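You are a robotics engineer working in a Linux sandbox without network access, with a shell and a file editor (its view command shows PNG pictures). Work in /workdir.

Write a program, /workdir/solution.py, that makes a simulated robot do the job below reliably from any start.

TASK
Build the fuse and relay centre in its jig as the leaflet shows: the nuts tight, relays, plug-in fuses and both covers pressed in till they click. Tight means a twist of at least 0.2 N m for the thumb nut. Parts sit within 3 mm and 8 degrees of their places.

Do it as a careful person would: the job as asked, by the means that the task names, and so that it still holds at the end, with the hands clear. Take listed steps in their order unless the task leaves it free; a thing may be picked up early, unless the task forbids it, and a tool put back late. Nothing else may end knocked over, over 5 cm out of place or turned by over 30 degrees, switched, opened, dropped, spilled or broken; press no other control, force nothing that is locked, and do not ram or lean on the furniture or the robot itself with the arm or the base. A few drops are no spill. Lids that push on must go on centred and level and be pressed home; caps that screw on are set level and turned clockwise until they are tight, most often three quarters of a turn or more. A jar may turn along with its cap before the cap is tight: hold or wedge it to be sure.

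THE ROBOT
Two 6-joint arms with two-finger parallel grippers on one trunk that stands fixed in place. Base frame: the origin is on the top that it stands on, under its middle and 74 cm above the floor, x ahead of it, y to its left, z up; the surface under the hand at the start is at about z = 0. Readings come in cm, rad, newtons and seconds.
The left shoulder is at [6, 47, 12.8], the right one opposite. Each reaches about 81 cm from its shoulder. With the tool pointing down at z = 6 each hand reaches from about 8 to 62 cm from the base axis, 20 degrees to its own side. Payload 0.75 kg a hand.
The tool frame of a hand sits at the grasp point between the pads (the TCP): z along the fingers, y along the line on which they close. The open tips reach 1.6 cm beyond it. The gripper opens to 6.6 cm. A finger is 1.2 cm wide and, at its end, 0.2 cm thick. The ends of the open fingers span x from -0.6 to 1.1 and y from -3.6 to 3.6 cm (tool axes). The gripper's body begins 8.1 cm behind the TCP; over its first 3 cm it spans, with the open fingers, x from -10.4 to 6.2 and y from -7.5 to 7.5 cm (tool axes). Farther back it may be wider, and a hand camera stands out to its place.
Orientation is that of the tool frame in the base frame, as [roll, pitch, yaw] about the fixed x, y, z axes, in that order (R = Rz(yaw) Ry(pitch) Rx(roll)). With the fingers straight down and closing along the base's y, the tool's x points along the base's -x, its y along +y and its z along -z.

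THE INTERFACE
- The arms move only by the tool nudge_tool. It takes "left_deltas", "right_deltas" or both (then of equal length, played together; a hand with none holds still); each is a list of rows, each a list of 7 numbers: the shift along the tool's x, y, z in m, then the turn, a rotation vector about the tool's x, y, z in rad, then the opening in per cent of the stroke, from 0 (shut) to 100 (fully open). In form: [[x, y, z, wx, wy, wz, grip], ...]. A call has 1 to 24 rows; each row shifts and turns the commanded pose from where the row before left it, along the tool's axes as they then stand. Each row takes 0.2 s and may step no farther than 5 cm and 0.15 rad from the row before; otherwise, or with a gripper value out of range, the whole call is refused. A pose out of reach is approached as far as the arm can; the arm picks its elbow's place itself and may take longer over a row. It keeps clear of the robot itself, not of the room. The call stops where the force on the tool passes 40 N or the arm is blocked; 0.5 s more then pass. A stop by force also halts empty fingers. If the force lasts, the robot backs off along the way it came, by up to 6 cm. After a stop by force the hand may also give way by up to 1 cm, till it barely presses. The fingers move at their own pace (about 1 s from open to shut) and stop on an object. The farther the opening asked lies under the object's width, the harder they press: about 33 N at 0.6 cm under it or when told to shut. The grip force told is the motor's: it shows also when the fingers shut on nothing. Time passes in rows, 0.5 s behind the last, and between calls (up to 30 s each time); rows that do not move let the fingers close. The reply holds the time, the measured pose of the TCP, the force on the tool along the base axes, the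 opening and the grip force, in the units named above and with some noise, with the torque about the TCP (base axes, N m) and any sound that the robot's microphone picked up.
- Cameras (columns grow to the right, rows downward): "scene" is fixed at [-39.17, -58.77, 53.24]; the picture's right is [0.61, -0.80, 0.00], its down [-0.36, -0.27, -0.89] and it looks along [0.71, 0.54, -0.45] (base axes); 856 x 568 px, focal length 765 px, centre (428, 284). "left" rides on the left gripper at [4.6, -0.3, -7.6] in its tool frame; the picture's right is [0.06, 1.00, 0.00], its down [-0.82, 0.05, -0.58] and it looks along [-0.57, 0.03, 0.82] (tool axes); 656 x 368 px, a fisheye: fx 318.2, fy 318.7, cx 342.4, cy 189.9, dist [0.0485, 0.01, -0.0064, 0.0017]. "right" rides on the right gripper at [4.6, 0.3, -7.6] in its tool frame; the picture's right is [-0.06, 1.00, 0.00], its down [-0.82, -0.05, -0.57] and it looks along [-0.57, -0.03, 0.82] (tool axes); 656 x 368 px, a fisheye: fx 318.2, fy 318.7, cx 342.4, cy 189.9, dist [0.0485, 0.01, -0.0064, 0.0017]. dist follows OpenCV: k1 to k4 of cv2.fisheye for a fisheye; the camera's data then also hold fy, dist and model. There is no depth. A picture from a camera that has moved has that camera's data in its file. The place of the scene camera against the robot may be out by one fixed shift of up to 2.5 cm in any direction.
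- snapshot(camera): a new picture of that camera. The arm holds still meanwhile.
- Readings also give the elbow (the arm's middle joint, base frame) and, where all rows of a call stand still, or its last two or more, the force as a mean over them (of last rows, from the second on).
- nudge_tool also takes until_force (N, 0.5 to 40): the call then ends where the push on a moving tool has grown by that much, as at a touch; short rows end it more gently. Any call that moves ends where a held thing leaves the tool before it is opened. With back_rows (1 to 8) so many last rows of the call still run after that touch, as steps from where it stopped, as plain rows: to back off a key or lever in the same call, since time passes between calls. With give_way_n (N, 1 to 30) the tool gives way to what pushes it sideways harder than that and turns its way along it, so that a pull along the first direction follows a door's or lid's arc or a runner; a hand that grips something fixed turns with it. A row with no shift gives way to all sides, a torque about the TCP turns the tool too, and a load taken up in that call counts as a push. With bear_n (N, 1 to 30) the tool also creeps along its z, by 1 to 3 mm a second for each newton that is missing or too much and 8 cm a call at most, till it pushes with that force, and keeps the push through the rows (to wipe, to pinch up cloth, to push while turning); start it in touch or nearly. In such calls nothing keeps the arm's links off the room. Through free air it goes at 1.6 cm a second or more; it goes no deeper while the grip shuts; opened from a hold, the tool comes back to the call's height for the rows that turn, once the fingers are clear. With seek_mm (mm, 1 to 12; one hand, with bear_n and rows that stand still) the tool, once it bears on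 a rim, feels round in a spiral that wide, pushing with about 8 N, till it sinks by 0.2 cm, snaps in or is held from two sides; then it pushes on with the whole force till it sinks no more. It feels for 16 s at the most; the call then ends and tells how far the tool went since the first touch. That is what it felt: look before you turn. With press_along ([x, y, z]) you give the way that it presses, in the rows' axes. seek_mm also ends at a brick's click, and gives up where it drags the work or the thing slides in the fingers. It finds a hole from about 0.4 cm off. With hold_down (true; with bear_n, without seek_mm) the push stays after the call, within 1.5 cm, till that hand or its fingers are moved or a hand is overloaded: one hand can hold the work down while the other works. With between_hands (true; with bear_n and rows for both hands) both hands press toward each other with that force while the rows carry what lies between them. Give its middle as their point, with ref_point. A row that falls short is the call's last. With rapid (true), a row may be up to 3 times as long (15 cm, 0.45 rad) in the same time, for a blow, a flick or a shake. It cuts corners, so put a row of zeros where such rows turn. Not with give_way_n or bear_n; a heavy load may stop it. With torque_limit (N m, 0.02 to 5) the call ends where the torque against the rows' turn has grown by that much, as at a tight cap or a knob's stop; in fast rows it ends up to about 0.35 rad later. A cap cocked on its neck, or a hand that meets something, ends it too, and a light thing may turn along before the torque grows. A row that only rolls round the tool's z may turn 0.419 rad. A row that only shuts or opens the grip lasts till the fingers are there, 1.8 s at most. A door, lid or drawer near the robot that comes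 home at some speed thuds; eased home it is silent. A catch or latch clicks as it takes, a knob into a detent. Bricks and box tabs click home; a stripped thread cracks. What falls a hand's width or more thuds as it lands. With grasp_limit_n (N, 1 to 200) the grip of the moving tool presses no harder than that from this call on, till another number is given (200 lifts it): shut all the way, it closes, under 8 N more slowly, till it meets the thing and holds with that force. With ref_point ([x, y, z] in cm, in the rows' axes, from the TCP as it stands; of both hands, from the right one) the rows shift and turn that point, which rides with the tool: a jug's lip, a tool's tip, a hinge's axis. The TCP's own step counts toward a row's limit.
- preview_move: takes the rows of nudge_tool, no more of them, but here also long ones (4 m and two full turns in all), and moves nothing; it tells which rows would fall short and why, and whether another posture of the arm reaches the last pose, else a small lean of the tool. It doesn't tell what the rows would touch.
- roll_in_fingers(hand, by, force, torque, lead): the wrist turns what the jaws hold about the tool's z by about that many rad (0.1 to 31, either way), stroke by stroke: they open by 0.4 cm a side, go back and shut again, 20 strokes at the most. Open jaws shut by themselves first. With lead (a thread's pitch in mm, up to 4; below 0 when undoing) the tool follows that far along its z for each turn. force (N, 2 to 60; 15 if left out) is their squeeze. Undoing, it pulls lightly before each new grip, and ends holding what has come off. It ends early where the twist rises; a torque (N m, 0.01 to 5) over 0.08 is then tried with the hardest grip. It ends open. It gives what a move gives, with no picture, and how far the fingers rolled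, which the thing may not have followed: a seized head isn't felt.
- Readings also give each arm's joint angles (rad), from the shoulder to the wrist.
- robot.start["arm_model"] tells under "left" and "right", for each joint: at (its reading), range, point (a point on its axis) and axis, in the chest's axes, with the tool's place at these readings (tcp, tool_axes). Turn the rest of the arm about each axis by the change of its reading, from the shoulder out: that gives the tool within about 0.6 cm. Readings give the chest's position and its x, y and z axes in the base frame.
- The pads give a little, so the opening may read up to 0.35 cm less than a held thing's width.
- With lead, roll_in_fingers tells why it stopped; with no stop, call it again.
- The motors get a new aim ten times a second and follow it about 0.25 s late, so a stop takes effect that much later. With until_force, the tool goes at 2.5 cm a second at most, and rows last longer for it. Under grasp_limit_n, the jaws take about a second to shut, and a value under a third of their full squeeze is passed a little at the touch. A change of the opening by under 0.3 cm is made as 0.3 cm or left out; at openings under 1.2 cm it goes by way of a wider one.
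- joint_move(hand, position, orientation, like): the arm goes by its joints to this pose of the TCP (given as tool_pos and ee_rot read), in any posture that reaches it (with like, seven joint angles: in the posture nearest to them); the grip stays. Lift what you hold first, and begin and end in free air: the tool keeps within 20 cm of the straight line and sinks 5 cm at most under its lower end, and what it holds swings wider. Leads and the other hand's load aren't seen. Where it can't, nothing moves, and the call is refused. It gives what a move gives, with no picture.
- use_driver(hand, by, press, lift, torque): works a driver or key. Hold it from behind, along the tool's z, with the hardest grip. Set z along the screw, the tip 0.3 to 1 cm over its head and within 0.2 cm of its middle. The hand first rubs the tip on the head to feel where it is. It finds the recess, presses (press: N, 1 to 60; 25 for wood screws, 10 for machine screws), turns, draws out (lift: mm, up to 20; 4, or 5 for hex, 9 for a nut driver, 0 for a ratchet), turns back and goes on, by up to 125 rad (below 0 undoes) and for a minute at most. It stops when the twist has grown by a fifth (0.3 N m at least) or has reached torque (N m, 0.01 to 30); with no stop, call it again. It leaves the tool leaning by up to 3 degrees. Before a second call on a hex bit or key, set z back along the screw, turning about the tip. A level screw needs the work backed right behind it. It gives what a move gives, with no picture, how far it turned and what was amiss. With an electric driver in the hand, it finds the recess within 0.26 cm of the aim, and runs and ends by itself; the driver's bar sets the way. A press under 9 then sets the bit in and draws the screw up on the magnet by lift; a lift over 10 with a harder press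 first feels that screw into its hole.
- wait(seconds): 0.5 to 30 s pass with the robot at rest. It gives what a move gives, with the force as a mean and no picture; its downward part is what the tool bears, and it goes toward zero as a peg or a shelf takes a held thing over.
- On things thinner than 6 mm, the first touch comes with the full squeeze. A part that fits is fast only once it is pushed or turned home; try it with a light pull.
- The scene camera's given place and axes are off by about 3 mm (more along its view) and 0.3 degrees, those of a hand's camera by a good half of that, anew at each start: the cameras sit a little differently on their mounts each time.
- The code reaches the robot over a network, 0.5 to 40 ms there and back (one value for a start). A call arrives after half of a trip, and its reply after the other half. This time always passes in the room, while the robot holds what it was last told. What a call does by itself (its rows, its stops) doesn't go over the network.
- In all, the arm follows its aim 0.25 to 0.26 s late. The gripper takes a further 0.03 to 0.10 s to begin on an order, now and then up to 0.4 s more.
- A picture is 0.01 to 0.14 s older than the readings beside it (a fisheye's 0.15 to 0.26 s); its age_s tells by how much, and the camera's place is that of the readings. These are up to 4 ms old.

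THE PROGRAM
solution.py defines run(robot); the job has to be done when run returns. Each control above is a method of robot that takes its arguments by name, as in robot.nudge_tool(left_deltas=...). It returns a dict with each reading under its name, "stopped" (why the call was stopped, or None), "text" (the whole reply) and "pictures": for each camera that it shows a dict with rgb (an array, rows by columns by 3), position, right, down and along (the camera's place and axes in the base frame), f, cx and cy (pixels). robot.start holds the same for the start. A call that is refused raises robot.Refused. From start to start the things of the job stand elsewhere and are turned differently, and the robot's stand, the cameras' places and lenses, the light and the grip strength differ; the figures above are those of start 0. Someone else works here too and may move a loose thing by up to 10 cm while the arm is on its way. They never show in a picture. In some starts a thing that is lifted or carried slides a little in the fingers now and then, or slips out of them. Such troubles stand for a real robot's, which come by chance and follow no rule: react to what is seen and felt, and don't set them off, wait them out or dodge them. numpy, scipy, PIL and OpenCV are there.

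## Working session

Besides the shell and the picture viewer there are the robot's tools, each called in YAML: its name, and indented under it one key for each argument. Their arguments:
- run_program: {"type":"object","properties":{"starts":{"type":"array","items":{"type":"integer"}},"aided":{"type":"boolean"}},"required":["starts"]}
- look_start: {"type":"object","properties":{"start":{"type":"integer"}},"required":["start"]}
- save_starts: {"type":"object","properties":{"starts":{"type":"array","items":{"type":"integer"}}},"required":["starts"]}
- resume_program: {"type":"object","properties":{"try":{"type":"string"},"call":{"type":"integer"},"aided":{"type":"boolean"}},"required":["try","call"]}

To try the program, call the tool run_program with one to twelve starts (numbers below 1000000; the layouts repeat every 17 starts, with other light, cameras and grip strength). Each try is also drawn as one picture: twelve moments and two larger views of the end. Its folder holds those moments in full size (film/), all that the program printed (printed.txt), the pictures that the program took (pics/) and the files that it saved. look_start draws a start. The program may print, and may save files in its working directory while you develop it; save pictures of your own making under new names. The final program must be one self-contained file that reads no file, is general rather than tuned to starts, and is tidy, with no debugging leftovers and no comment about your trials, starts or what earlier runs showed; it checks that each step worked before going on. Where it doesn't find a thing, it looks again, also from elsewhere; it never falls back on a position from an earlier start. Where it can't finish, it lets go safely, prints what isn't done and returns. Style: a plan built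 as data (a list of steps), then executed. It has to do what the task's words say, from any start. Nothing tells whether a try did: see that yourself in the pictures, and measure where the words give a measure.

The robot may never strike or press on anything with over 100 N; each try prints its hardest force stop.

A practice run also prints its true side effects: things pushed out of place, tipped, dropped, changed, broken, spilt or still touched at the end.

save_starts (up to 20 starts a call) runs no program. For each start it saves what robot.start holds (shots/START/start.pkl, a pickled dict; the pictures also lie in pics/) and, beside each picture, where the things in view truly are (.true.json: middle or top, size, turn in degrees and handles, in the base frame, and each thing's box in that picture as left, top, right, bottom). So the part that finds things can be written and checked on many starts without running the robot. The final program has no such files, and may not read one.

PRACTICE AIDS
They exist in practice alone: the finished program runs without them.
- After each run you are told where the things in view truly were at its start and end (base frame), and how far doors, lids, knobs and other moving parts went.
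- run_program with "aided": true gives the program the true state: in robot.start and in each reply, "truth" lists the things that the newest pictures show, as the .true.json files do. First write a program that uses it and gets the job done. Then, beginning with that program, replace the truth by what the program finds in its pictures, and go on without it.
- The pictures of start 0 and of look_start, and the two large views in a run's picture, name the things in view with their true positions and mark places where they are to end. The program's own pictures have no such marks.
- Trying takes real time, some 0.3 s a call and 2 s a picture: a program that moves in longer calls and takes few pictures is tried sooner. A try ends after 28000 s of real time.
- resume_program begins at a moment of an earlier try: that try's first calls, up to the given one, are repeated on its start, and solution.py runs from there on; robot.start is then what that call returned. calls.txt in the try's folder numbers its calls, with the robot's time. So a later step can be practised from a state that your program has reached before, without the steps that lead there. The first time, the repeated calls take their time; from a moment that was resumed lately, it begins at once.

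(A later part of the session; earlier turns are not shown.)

View /workdir/tmp/a.png

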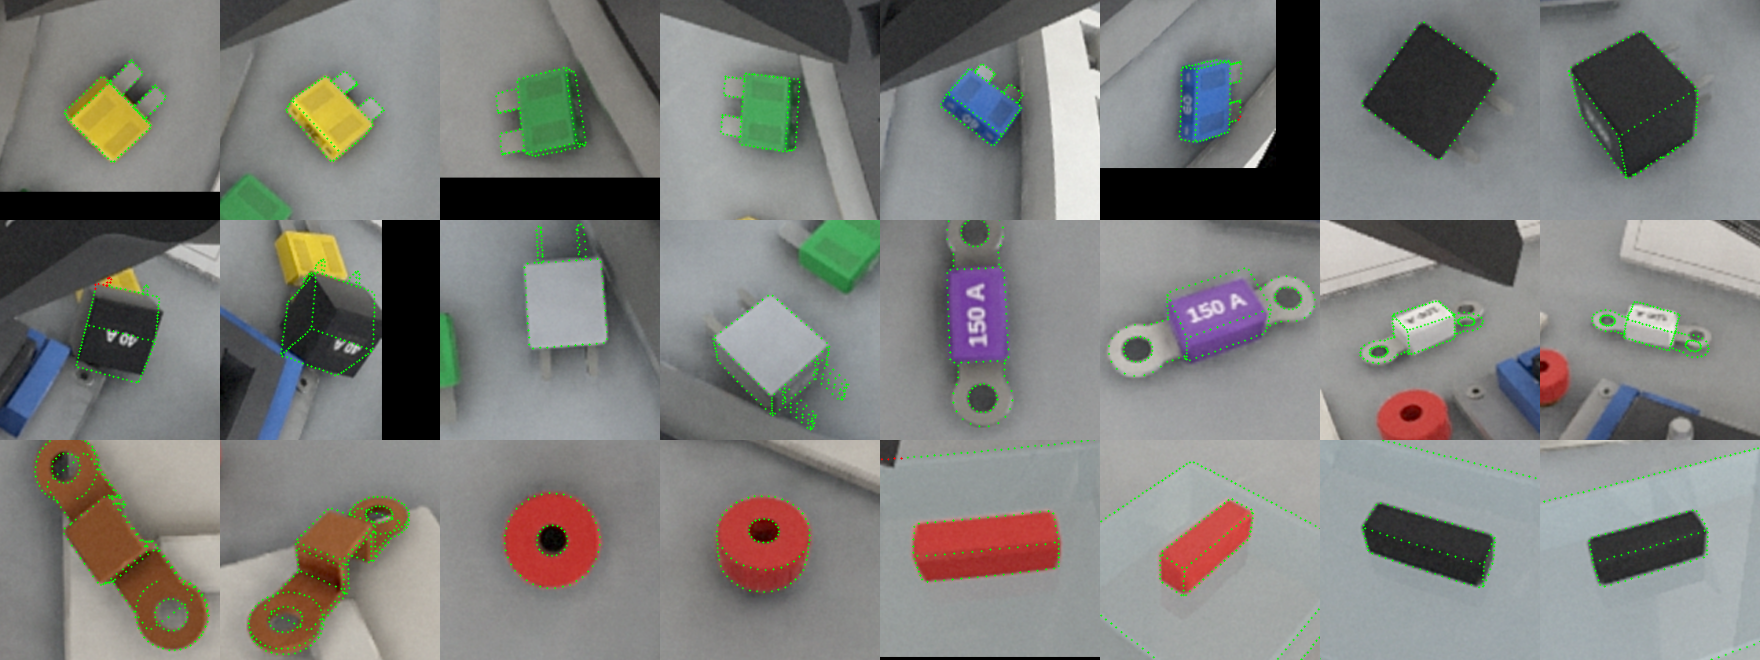

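```bash
cd /workdir; ls; wc -l src/*.py exp/*.py dev/*.py
```

```text
data
dev
exp
pics
runs
shots
solution.py
src
start0
tmp
   162 src/10_geom.py
    98 src/20_view.py
   257 src/30_shapes.py
    54 src/40_things.py
   117 src/45_kinds.py
   164 src/50_arm.py
    93 src/60_calib.py
    39 src/65_recognise.py
    53 exp/collect1.py
    41 exp/collect2.py
    35 exp/collect3.py
    27 exp/rec.py
    46 dev/armfit.py
    34 dev/ba.py
    68 dev/ba0.py
    27 dev/babox.py
    24 dev/babox2.py
    29 dev/bacover.py
    54 dev/baparts.py
     8 dev/build.py
     7 dev/ctl.py
    21 dev/gfit.py
    14 dev/mont.py
    38 dev/mos.py
    32 dev/replay.py
   998 dev/sol.py
    16 dev/tcal.py
    53 dev/util.py
  2609 total
```

```bash
cd /workdir; cat src/00*.py src/10_geom.py src/20_view.py src/30_shapes.py
```

```text
import copy
import math

import cv2
import numpy as np
from scipy import ndimage, optimize
from scipy.spatial.transform import Rotation

# Lengths are in cm, angles in rad, poses are 4 x 4 matrices.
DEG = math.pi / 180
UP = np.array([0.0, 0.0, 1.0])


# ---------------------------------------------------------------- geometry

def shift(x=0.0, y=0.0, z=0.0):
    pose = np.eye(4)
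    pose[:3, 3] = x, y, z
    return pose


def _about(i, j, angle):
    pose = np.eye(4)
    pose[i, i] = pose[j, j] = math.cos(angle)
    pose[j, i] = math.sin(angle)
    pose[i, j] = -pose[j, i]
    return pose


def rot_x(angle):
    return _about(1, 2, angle)


def rot_y(angle):
    return _about(2, 0, angle)


def rot_z(angle):
    return _about(0, 1, angle)


def make_pose(rotation, position):
    pose = np.eye(4)
    pose[:3, :3] = rotation[:3, :3]
    pose[:3, 3] = position
    return pose


def inv(pose):
    return make_pose(pose[:3, :3].T, -pose[:3, :3].T @ pose[:3, 3])


def apply(pose, points):
    return np.asarray(points, float) @ pose[:3, :3].T + pose[:3, 3]


def from_twist(twist):
    """The pose that a shift (first three numbers) and a rotation vector (last three) give."""
    return make_pose(cv2.Rodrigues(np.asarray(twist[3:], float))[0], twist[:3])


def to_twist(pose):
    return np.concatenate([pose[:3, 3], Rotation.from_matrix(pose[:3, :3]).as_rotvec()])


def between(a, b, share):
    return a @ from_twist(to_twist(inv(a) @ b) * share)


def raised(pose, height):
    return shift(z=height) @ pose


def unit(vector):
    vector = np.asarray(vector, float)
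    return vector / (np.linalg.norm(vector, axis=-1, keepdims=True) + 1e-12)


def norm(vector):
    return float(np.linalg.norm(vector))


def wrap(angle):
    return (angle + math.pi) % (2 * math.pi) - math.pi


def heading(vector):
    return math.atan2(vector[1], vector[0])


def angle_between(a, b):
    return math.acos(float(np.clip(unit(a) @ unit(b), -1, 1)))


def tool_down(position, yaw=0.0, tilt=0.0):
    """Fingers down, the camera looking toward yaw; a positive tilt swings the fingers that way too."""
    return shift(*position) @ rot_z(yaw) @ rot_y(math.pi - tilt)


class Kinematics:
    """A six-joint arm with a spherical wrist, sized from the robot's own arm model."""

    def __init__(self, model, chest):
        points = np.array(model["point"]) + chest
        self.shoulder = points[1]
        upper = points[3] - points[1]
        self.upper = norm(upper)
        self.bend = math.atan2(norm(upper[:2]), upper[2]) - model["at"][1]
        self.bend = min(self.bend, -math.atan2(norm(upper[:2]), upper[2]) - model["at"][1], key=lambda b: abs(b - 0.2))
        self.fore = norm(points[5] - points[3])
        self.hand = norm(np.array(model["tcp"]) + chest - points[5])
        self.mirror = 1.0 if model["axis"][0][2] > 0 else -1.0
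        self.limits = np.delete(np.array(model["range"]), 2, axis=0)

    def from_reading(self, angles):
        return np.delete(np.array(angles, float), 2) * [self.mirror, 1, 1, self.mirror, 1, self.mirror]

    def to_reading(self, q):
        return np.insert(q * [self.mirror, 1, 1, self.mirror, 1, self.mirror], 2, 0.0).tolist()

    def frames(self, q):
        """The frames of the six joints, and last that of the tool."""
        waist = shift(*self.shoulder) @ rot_z(q[0])
        shoulder = waist @ rot_y(q[1])
        elbow = shoulder @ shift(self.upper * math.sin(self.bend), 0, self.upper * math.cos(self.bend)) @ rot_y(q[2])
        forearm = elbow @ shift(z=self.fore) @ rot_z(q[3])
        wrist = forearm @ rot_y(q[4])
        flange = wrist @ rot_z(q[5])
        return waist, shoulder, elbow, forearm, wrist, flange, flange @ shift(z=self.hand)

    def forward(self, q):
        return self.frames(q)[-1]

    def jacobian(self, q):
        """The tool's shift and turn in the base frame for a turn of each joint."""
        frames = self.frames(q)
        axes = np.array([frame[:3, k] for frame, k in zip(frames, (2, 1, 1, 2, 1, 2))])
        arms = np.array([frames[-1][:3, 3] - frame[:3, 3] for frame in frames[:6]])
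        return np.vstack([np.cross(axes, arms).T, axes.T])

    def inverse(self, pose, near=None):
        """The elbow-up joint angles for a pose, or None; the wrist bends down unless near tells otherwise."""
        wrist = pose[:3, 3] - self.hand * pose[:3, 2] - self.shoulder
        reach = norm(wrist)
        cosine = (reach ** 2 - self.upper ** 2 - self.fore ** 2) / (2 * self.upper * self.fore)
        if abs(cosine) > 1:
            return None
        fold = math.acos(cosine)
        waist = heading(wrist)
        lean = math.atan2(math.hypot(*wrist[:2]), wrist[2])
        lean -= math.atan2(self.fore * math.sin(fold), self.upper + self.fore * cosine)
        rest = (rot_z(waist) @ rot_y(lean + fold))[:3, :3].T @ pose[:3, :3]
        q = np.array([waist, lean - self.bend, fold + self.bend, math.atan2(rest[1, 2], rest[0, 2]),
                      math.acos(np.clip(rest[2, 2], -1, 1)), math.atan2(rest[2, 1], -rest[2, 0])])
        if near is not None:
            if abs(wrap(q[3] - near[3])) > math.pi / 2 and q[4] < 0.5:
                q[3:] = q[3] + math.pi, -q[4], q[5] + math.pi
            q = near + wrap(q - near)
        return q

    def margin(self, q):
        return float(np.min(np.minimum(q - self.limits[:, 0], self.limits[:, 1] - q)))
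# ---------------------------------------------------------------- pictures

class View:
    """One picture with its lens; pose is the camera's place, with x right, y down and z along."""

    def __init__(self, data):
        self.rgb = np.asarray(data["rgb"])
        self.height, self.width = self.rgb.shape[:2]
        self.focal = np.array([data["f"], data.get("fy", data["f"])], float)
        self.centre = np.array([data["cx"], data["cy"]], float) - 0.5
        self.dist = np.array(data["dist"], float) if data.get("model") == "fisheye" else None
        u, _, vt = np.linalg.svd(np.array([data["right"], data["down"], data["along"]], float).T)
        self.read_pose = make_pose(u @ vt, data["position"])
        self.pose = self.read_pose.copy()
        self.free = np.ones((self.height, self.width), np.uint8)
        if self.dist is not None:
            rows, columns = np.ogrid[:self.height, :self.width]
            self.free[np.hypot(columns - self.centre[0], rows - self.centre[1]) > 1.12 * self.focal[0]] = 0
        self.in_lens = self.free.copy()
        self.image = self._balanced()
        self.grey = self.image.mean(2)

    def _balanced(self):
        """The picture without its colour cast, judged by its large, nearly grey parts."""
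        pixels = self.rgb[::4, ::4].reshape(-1, 3).astype(np.float32) + 1
        level = pixels.mean(1)
        greyish = (np.ptp(pixels, axis=1) < 0.35 * level) & (level > 45) & (pixels.max(1) < 245)
        cast = np.median(pixels[greyish] / level[greyish, None], axis=0) if greyish.sum() > 200 else np.ones(3)
        return self.rgb.astype(np.float32) / cast.astype(np.float32)

    def _warp(self, theta):
        t2, k = theta * theta, self.dist
        return theta * (1 + t2 * (k[0] + t2 * (k[1] + t2 * (k[2] + t2 * k[3]))))

    def lens(self, points):
        """Pixels of points given in the camera's frame."""
        flat, depth = points[..., :2], points[..., 2]
        if self.dist is None:
            return flat / np.maximum(depth, 1e-3)[..., None] * self.focal + self.centre
        radius = np.sqrt(flat[..., 0] ** 2 + flat[..., 1] ** 2) + 1e-9
        return flat * (self._warp(np.arctan2(radius, depth)) / radius)[..., None] * self.focal + self.centre

    def project(self, points):
        return self.lens(apply(inv(self.pose), points))

    def rays(self, pixels):
        flat = (np.asarray(pixels, float) - self.centre) / self.focal
        if self.dist is None:
            return unit(np.concatenate([flat, np.ones_like(flat[..., :1])], -1)) @ self.pose[:3, :3].T
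        radius = np.linalg.norm(flat, axis=-1, keepdims=True) + 1e-9
        grid = np.linspace(0, 1.5, 300)
        theta = np.interp(radius, self._warp(grid), grid)
        return np.concatenate([flat / radius * np.sin(theta), np.cos(theta)], -1) @ self.pose[:3, :3].T

    def on_level(self, pixels, height):
        rays = self.rays(pixels)
        return self.pose[:3, 3] + rays * ((height - self.pose[2, 3]) / np.minimum(rays[..., 2:], -1e-3))

    def inside(self, pixels, margin=2):
        return ((pixels[..., 0] > margin) & (pixels[..., 0] < self.width - 1 - margin)
                & (pixels[..., 1] > margin) & (pixels[..., 1] < self.height - 1 - margin))

    def shows(self, pixels):
        columns = np.clip(pixels[..., 0], 0, self.width - 1).astype(int)
        rows = np.clip(pixels[..., 1], 0, self.height - 1).astype(int)
        return self.inside(pixels) & (self.free[rows, columns] > 0)

    def cover(self, solids):
        """A mask of the pixels that these solids fill."""
        mask = np.zeros((self.height, self.width), np.uint8)
        for solid in solids:
            n = solid.sides
            faces = [list(range(n)), list(range(n, 2 * n))] + [[i, (i + 1) % n, n + (i + 1) % n, n + i] for i in range(n)]
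            shares = np.linspace(0, 1, 6 if n <= 6 else 2)[:-1, None]
            for face in faces:
                corners = solid.corners[face]
                ring = (corners[:, None] + (np.roll(corners, -1, 0) - corners)[:, None] * shares).reshape(-1, 3)
                cv2.fillPoly(mask, [np.int32(np.clip(self.project(ring), -3000, 3000) * 8)], 1, shift=3)
        return mask

    def unmasked(self):
        other = copy.copy(self)
        other.free = self.in_lens
        return other


def sample(image, pixels):
    """The image's values at these pixels, for an array of pixels of any shape."""
    flat = pixels.reshape(-1, 2).astype(np.float32)
    count = len(flat)
    flat = np.concatenate([flat, np.zeros((256 - count % 256, 2), np.float32)]).reshape(-1, 256, 2)
    values = cv2.remap(image, flat, None, cv2.INTER_LINEAR, borderMode=cv2.BORDER_REPLICATE)
    return values.reshape((-1,) + image.shape[2:])[:count].reshape(pixels.shape[:-1] + image.shape[2:])


def level_grid(x_range, y_range, height, step):
    xs, ys = np.meshgrid(np.arange(*x_range, step), np.arange(*y_range, step), indexing="ij")
    return np.stack([xs, ys, np.full_like(xs, height)], -1)
# ---------------------------------------------------------------- shapes

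# How each paint shows at an outline: the mix of red, green and blue that is higher inside than outside.
PROBES = {
    "red": (1.0, -0.5, -0.5), "orange": (1.0, -0.1, -0.9), "copper": (1.3, -0.3, -1.0),
    "yellow": (0.5, 0.5, -1.0), "green": (-0.8, 1.2, -0.4), "blue": (-1.0, -0.1, 1.1),
    "purple": (0.4, -1.3, 0.9), "dark": (-0.5, -0.5, -0.5), "bright": (0.5, 0.5, 0.5),
    "tint": (-4.0, 1.7, 2.3), "plain": (0.0, 0.0, 0.0),
}


class Solid:
    """A convex prism over an outline that runs counterclockwise; its top may have another, parallel outline."""

    def __init__(self, outline, bottom, top, paint="plain", weight=1.0, top_outline=None):
        self.sides = len(outline)
        self.corners = np.vstack([np.c_[outline, np.full(self.sides, bottom)],
                                  np.c_[outline if top_outline is None else top_outline, np.full(self.sides, top)]])
        self.paint, self.weight = paint, weight

    def moved(self, pose):
        other = copy.copy(self)
        other.corners = apply(pose, self.corners)
        return other

    def planes(self):
        """Outward normals and distances of the side faces, then of the bottom and the top."""
        low, high = self.corners[:self.sides], self.corners[self.sides:]
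        normals = unit(np.cross(np.roll(low, -1, 0) - low, high - low))
        axis = unit(np.cross(low[1] - low[0], low[2] - low[1]))
        normals = np.vstack([normals, -axis, axis])
        return normals, np.sum(normals * np.vstack([low, low[0], high[0]]), 1)

    def edges(self):
        """Each edge's ends, the normals of its two faces, and whether it only shows as an outline."""
        normals, n = self.planes()[0], self.sides
        for i in range(n):
            j = (i + 1) % n
            yield self.corners[i], self.corners[j], normals[i], normals[n], False
            yield self.corners[n + i], self.corners[n + j], normals[i], normals[n + 1], False
            yield self.corners[j], self.corners[n + j], normals[i], normals[j], normals[i] @ normals[j] > 0.8


def span(extent):
    """A range; a single number is a size about zero."""
    return (-extent / 2, extent / 2) if np.isscalar(extent) else sorted(extent)


def rectangle(x, y):
    (x0, x1), (y0, y1) = span(x), span(y)
    return np.array([(x0, y0), (x1, y0), (x1, y1), (x0, y1)], float)


def block(x, y, z, paint="plain", weight=1.0):
    return Solid(rectangle(x, y), *span(z), paint, weight)


def circle(x, y, radius, count=20):
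    turns = np.arange(count) * 2 * math.pi / count
    return np.c_[x + radius * np.cos(turns), y + radius * np.sin(turns)]


def disc(x, y, radius, z, paint="plain", weight=1.0, top_radius=None):
    return Solid(circle(x, y, radius), *z, paint, weight, circle(x, y, top_radius or radius))


def surface_points(solids, step):
    """Points along the edges of solids, about step apart."""
    points = np.vstack([np.linspace(a, b, int(norm(b - a) / step) + 2) for solid in solids for a, b, *_ in solid.edges()])
    return points[np.unique(np.round(points / (0.6 * step)), axis=0, return_index=True)[1]]


class Bodies:
    """Several solids, for asking what they hide and how far points are from them."""

    def __init__(self, solids=()):
        planes = [solid.planes() for solid in solids]
        self.normals = np.vstack([p[0] for p in planes] + [np.zeros((0, 3))])
        self.offsets = np.concatenate([p[1] for p in planes] + [np.zeros(0)])
        self.firsts = np.cumsum([0] + [len(p[1]) for p in planes])[:-1]

    def moved(self, pose, grow=0.0):
        other = copy.copy(self)
        other.normals = self.normals @ pose[:3, :3].T
        other.offsets = self.offsets + other.normals @ pose[:3, 3] + grow
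        return other

    def distance(self, points):
        if not len(self.firsts):
            return np.full(len(points), 99.0)
        return np.maximum.reduceat(points @ self.normals.T - self.offsets, self.firsts, axis=1).min(1)

    def hide(self, points, eye):
        if not len(self.firsts) or not len(points):
            return np.zeros(len(points), bool)
        start = points @ self.normals.T - self.offsets + 0.015
        fall = start - (self.normals @ eye - self.offsets + 0.015)
        crossing = start / np.where(np.abs(fall) < 1e-9, 1e-9, fall)
        enter = np.maximum.reduceat(np.where(fall >= 0, crossing, 0.0), self.firsts, axis=1)
        leave = np.minimum.reduceat(np.where(fall < 0, crossing, 1.0), self.firsts, axis=1)
        return (np.maximum(enter, 0.0) < leave).any(1)


class Shape:
    """A rigid thing as the cameras see it: solids, marks drawn on their faces, and printed labels.

    A mark is (outline, height, paint, facing); the paint tells how its inside differs from the face.
    A label is (x, y, z, half height, half width).
    """

    def __init__(self, solids, marks=(), labels=(), step=0.3):
        self.solids = list(solids)
        self.bodies = Bodies(self.solids)
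        self.labels = np.array(labels, float).reshape(-1, 5)
        rows = []
        for solid in self.solids:
            if solid.weight > 0:
                rows += [(*edge, solid.corners.mean(0), solid.paint, solid.weight) for edge in solid.edges()]
        for outline, height, paint, facing in marks:
            ring = np.c_[outline, np.full(len(outline), height)]
            for a, b in zip(ring, np.roll(ring, -1, 0)):
                rows.append((a, b, facing * UP, -facing * UP, None, ring.mean(0), paint, 1.0))
        counts = [max(1, round(norm(row[1] - row[0]) / step)) for row in rows]
        shares = np.concatenate([(np.arange(n) + 0.5) / n for n in counts] + [np.zeros(0)])[:, None]

        def column(values):
            return np.repeat(np.array(values), counts, axis=0)

        if rows:
            starts, ends = column([row[0] for row in rows]), column([row[1] for row in rows])
            self.points = starts + (ends - starts) * shares
            self.tangents = unit(ends - starts)
            self.faces = column([row[2:4] for row in rows])
            self.is_mark = column([row[4] is None for row in rows])
            self.is_smooth = column([bool(row[4]) for row in rows])
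            self.middles = column([row[5] for row in rows])
            self.probes = column([PROBES[row[6]] for row in rows])
            lengths = column([min(1.0, norm(row[1] - row[0]) / step) for row in rows])
            self.weights = column([row[7] for row in rows]) * lengths

    def at(self, pose):
        return [solid.moved(pose) for solid in self.solids]

    def seen_from(self, eye):
        """The edge points that show from a place in the shape's own frame, and which of them are outlines."""
        facing = np.einsum("nij,nj->ni", self.faces, unit(eye - self.points))
        outline = facing[:, 0] * facing[:, 1] < 0
        shown = np.where(self.is_mark, facing[:, 0] > 0.15, outline | ((facing.min(1) > 0.12) & ~self.is_smooth))
        index = np.flatnonzero(shown)
        index = index[~self.bodies.hide(self.points[index], eye)]
        return index, outline[index]


# ---------------------------------------------------------------- fitting shapes to pictures

def trace_edges(view, shape, pose, reach, hiders=()):
    """Looks across each visible edge for the picture's own edge.

    Gives the points, the directions looked in, how many pixels off each edge was found, its weight
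    by the model and how clear it is (0 to 1).
    """
    eye = view.pose[:3, 3]
    index, outline = shape.seen_from(apply(inv(pose), eye))
    points = apply(pose, shape.points[index])
    pixels = view.project(points)
    keep = view.shows(pixels)
    for bodies in hiders:
        keep[keep] = ~bodies.hide(points[keep], eye)
    index, outline, points, pixels = index[keep], outline[keep], points[keep], pixels[keep]
    along = view.project(points + 0.05 * shape.tangents[index] @ pose[:3, :3].T) - pixels
    foreshortening = np.linalg.norm(along, axis=1) / 0.05 * np.linalg.norm(points - eye, axis=1) / view.focal[0]
    along = unit(along)
    across = np.c_[-along[:, 1], along[:, 0]]
    inward = view.project(points + 0.02 * (apply(pose, shape.middles[index]) - points)) - pixels
    across *= np.where(np.sum(across * inward, 1) > 0, 1.0, -1.0)[:, None]
    steps = np.arange(-reach - 1.5, reach + 1.6, 0.5)
    grid = (pixels[:, None, None] + steps[None, :, None, None] * across[:, None, None]
            + np.array([-1.5, 0.0, 1.5])[None, None, :, None] * along[:, None, None])
    profile = sample(view.image, grid).mean(2)
    slope = ndimage.gaussian_filter1d(profile, 1.5, axis=1, order=1, mode="nearest")[:, 2:-2] * 2
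    level = ndimage.uniform_filter1d(profile.mean(2), 7, axis=1, mode="nearest")[:, 2:-2]
    steps = steps[2:-2]
    probes = shape.probes[index] * outline[:, None]
    response = np.where(probes.any(1)[:, None], np.einsum("nsc,nc->ns", slope, probes), np.linalg.norm(slope, axis=2))
    peaks = (response[:, 1:-1] >= response[:, :-2]) & (response[:, 1:-1] > response[:, 2:])
    strength = np.clip(response / (0.07 * level + 2.5), 0, None)[:, 1:-1]
    clarity = strength ** 2 / (1 + strength ** 2) * peaks
    best = np.argmax(clarity * np.exp(-0.5 * (steps[1:-1] / reach) ** 2), axis=1)
    rows = np.arange(len(best))
    before, top, after = (response[rows, best + k] for k in range(3))
    offsets = steps[best + 1] + 0.25 * np.clip((before - after) / np.minimum(before - 2 * top + after, -1e-6), -1, 1)
    weights = shape.weights[index] * np.where(outline, 1.0, 0.4) * np.minimum(foreshortening, 1.0)
    return points, across, offsets, weights, clarity[rows, best]


def trace_labels(view, shape, pose, hiders=()):
    """The same for white labels on a dark face, by their centres of brightness."""
    points, across, offsets = [], [], []
    for x, y, z, half_x, half_y in shape.labels:
        middle = np.array([x, y, z])
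        window = level_grid((-half_x - 0.18, half_x + 0.181), (-half_y - 0.18, half_y + 0.181), 0.0, 0.06).reshape(-1, 3)
        window -= window.mean(0)
        probe = apply(pose, middle + window[::7])
        if not view.shows(view.project(probe)).all() or any(b.hide(probe, view.pose[:3, 3]).any() for b in hiders):
            continue
        found = middle.copy()
        for _ in range(3):
            values = sample(view.grey, view.project(apply(pose, found + window)))
            low, high = np.percentile(values, (15, 97))
            ink = np.clip(values - low - 0.25 * (high - low), 0, None) + 1e-6
            found = found + ink @ window / ink.sum()
        spread = np.sqrt(ink @ window[:, :2] ** 2 / ink.sum()) / (half_x, half_y)
        if high > 1.7 * low and norm(found - middle) < 0.4 and np.all((spread > 0.45) & (spread < 0.78)):
            points += [apply(pose, middle)] * 2
            across += [(1.0, 0.0), (0.0, 1.0)]
            offsets += list(view.project(apply(pose, found)) - view.project(points[-1]))
    count = len(offsets)
    return np.reshape(points, (-1, 3)), np.reshape(across, (-1, 2)), np.array(offsets), np.full(count, 6.0), np.ones(count)


class Fit:
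    """A fitted pose; score is the share of the visible edges found in place, seen is how much was visible."""

    def __init__(self, pose, score, seen, information):
        self.pose, self.score, self.seen, self.information = pose, score, seen, information


def fit_shape(views, shape, pose, frame, spread, reaches=(6, 4, 2.5, 2), hiders=(), start=None):
    """Moves a shape onto its edges in the pictures. It may leave pose by about spread along and about frame's axes."""
    stiffness = np.diag(1 / np.square(spread))
    back = inv(frame)
    current = pose if start is None else start
    score, seen, information = 0.0, 0.0, stiffness
    for reach in reaches:
        jacobians, found = [], []
        for view in views:
            traces = [trace_edges(view, shape, current, reach, hiders), trace_labels(view, shape, current, hiders)]
            points, across, *rest = (np.concatenate(part) for part in zip(*traces))
            pixels = view.project(points)
            slopes = np.stack([np.sum((view.project(points + 0.01 * axis) - pixels) * across, 1) / 0.01
                               for axis in frame[:3, :3].T], 1)
            jacobians.append(np.hstack([slopes, np.cross(apply(back, points), slopes)]))
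            found.append(rest)
        jacobian = np.vstack(jacobians)
        offsets, weights, clarity = (np.concatenate(part) for part in zip(*found))
        if len(offsets) < 6:
            return Fit(current, 0.0, 0.0, stiffness)
        gone = to_twist(back @ current @ inv(pose) @ frame)
        step = np.zeros(6)
        for width in np.linspace(reach, max(0.7, reach / 4), 5):
            trust = weights * clarity / (1 + ((offsets - jacobian @ step) / width) ** 2) ** 2 / max(1.0, reach / 2) ** 2
            information = jacobian.T @ (jacobian * trust[:, None])
            step = np.linalg.solve(information + stiffness, jacobian.T @ (trust * offsets) - stiffness @ gone)
        current = frame @ from_twist(step) @ back @ current
        seen = float(weights.sum())
        score = float(weights @ (clarity * np.exp(-0.5 * (offsets - jacobian @ step) ** 2)) / (seen + 1e-6))
    return Fit(current, score, seen, information)cat: 'src/00*.py': No such file or directory
```

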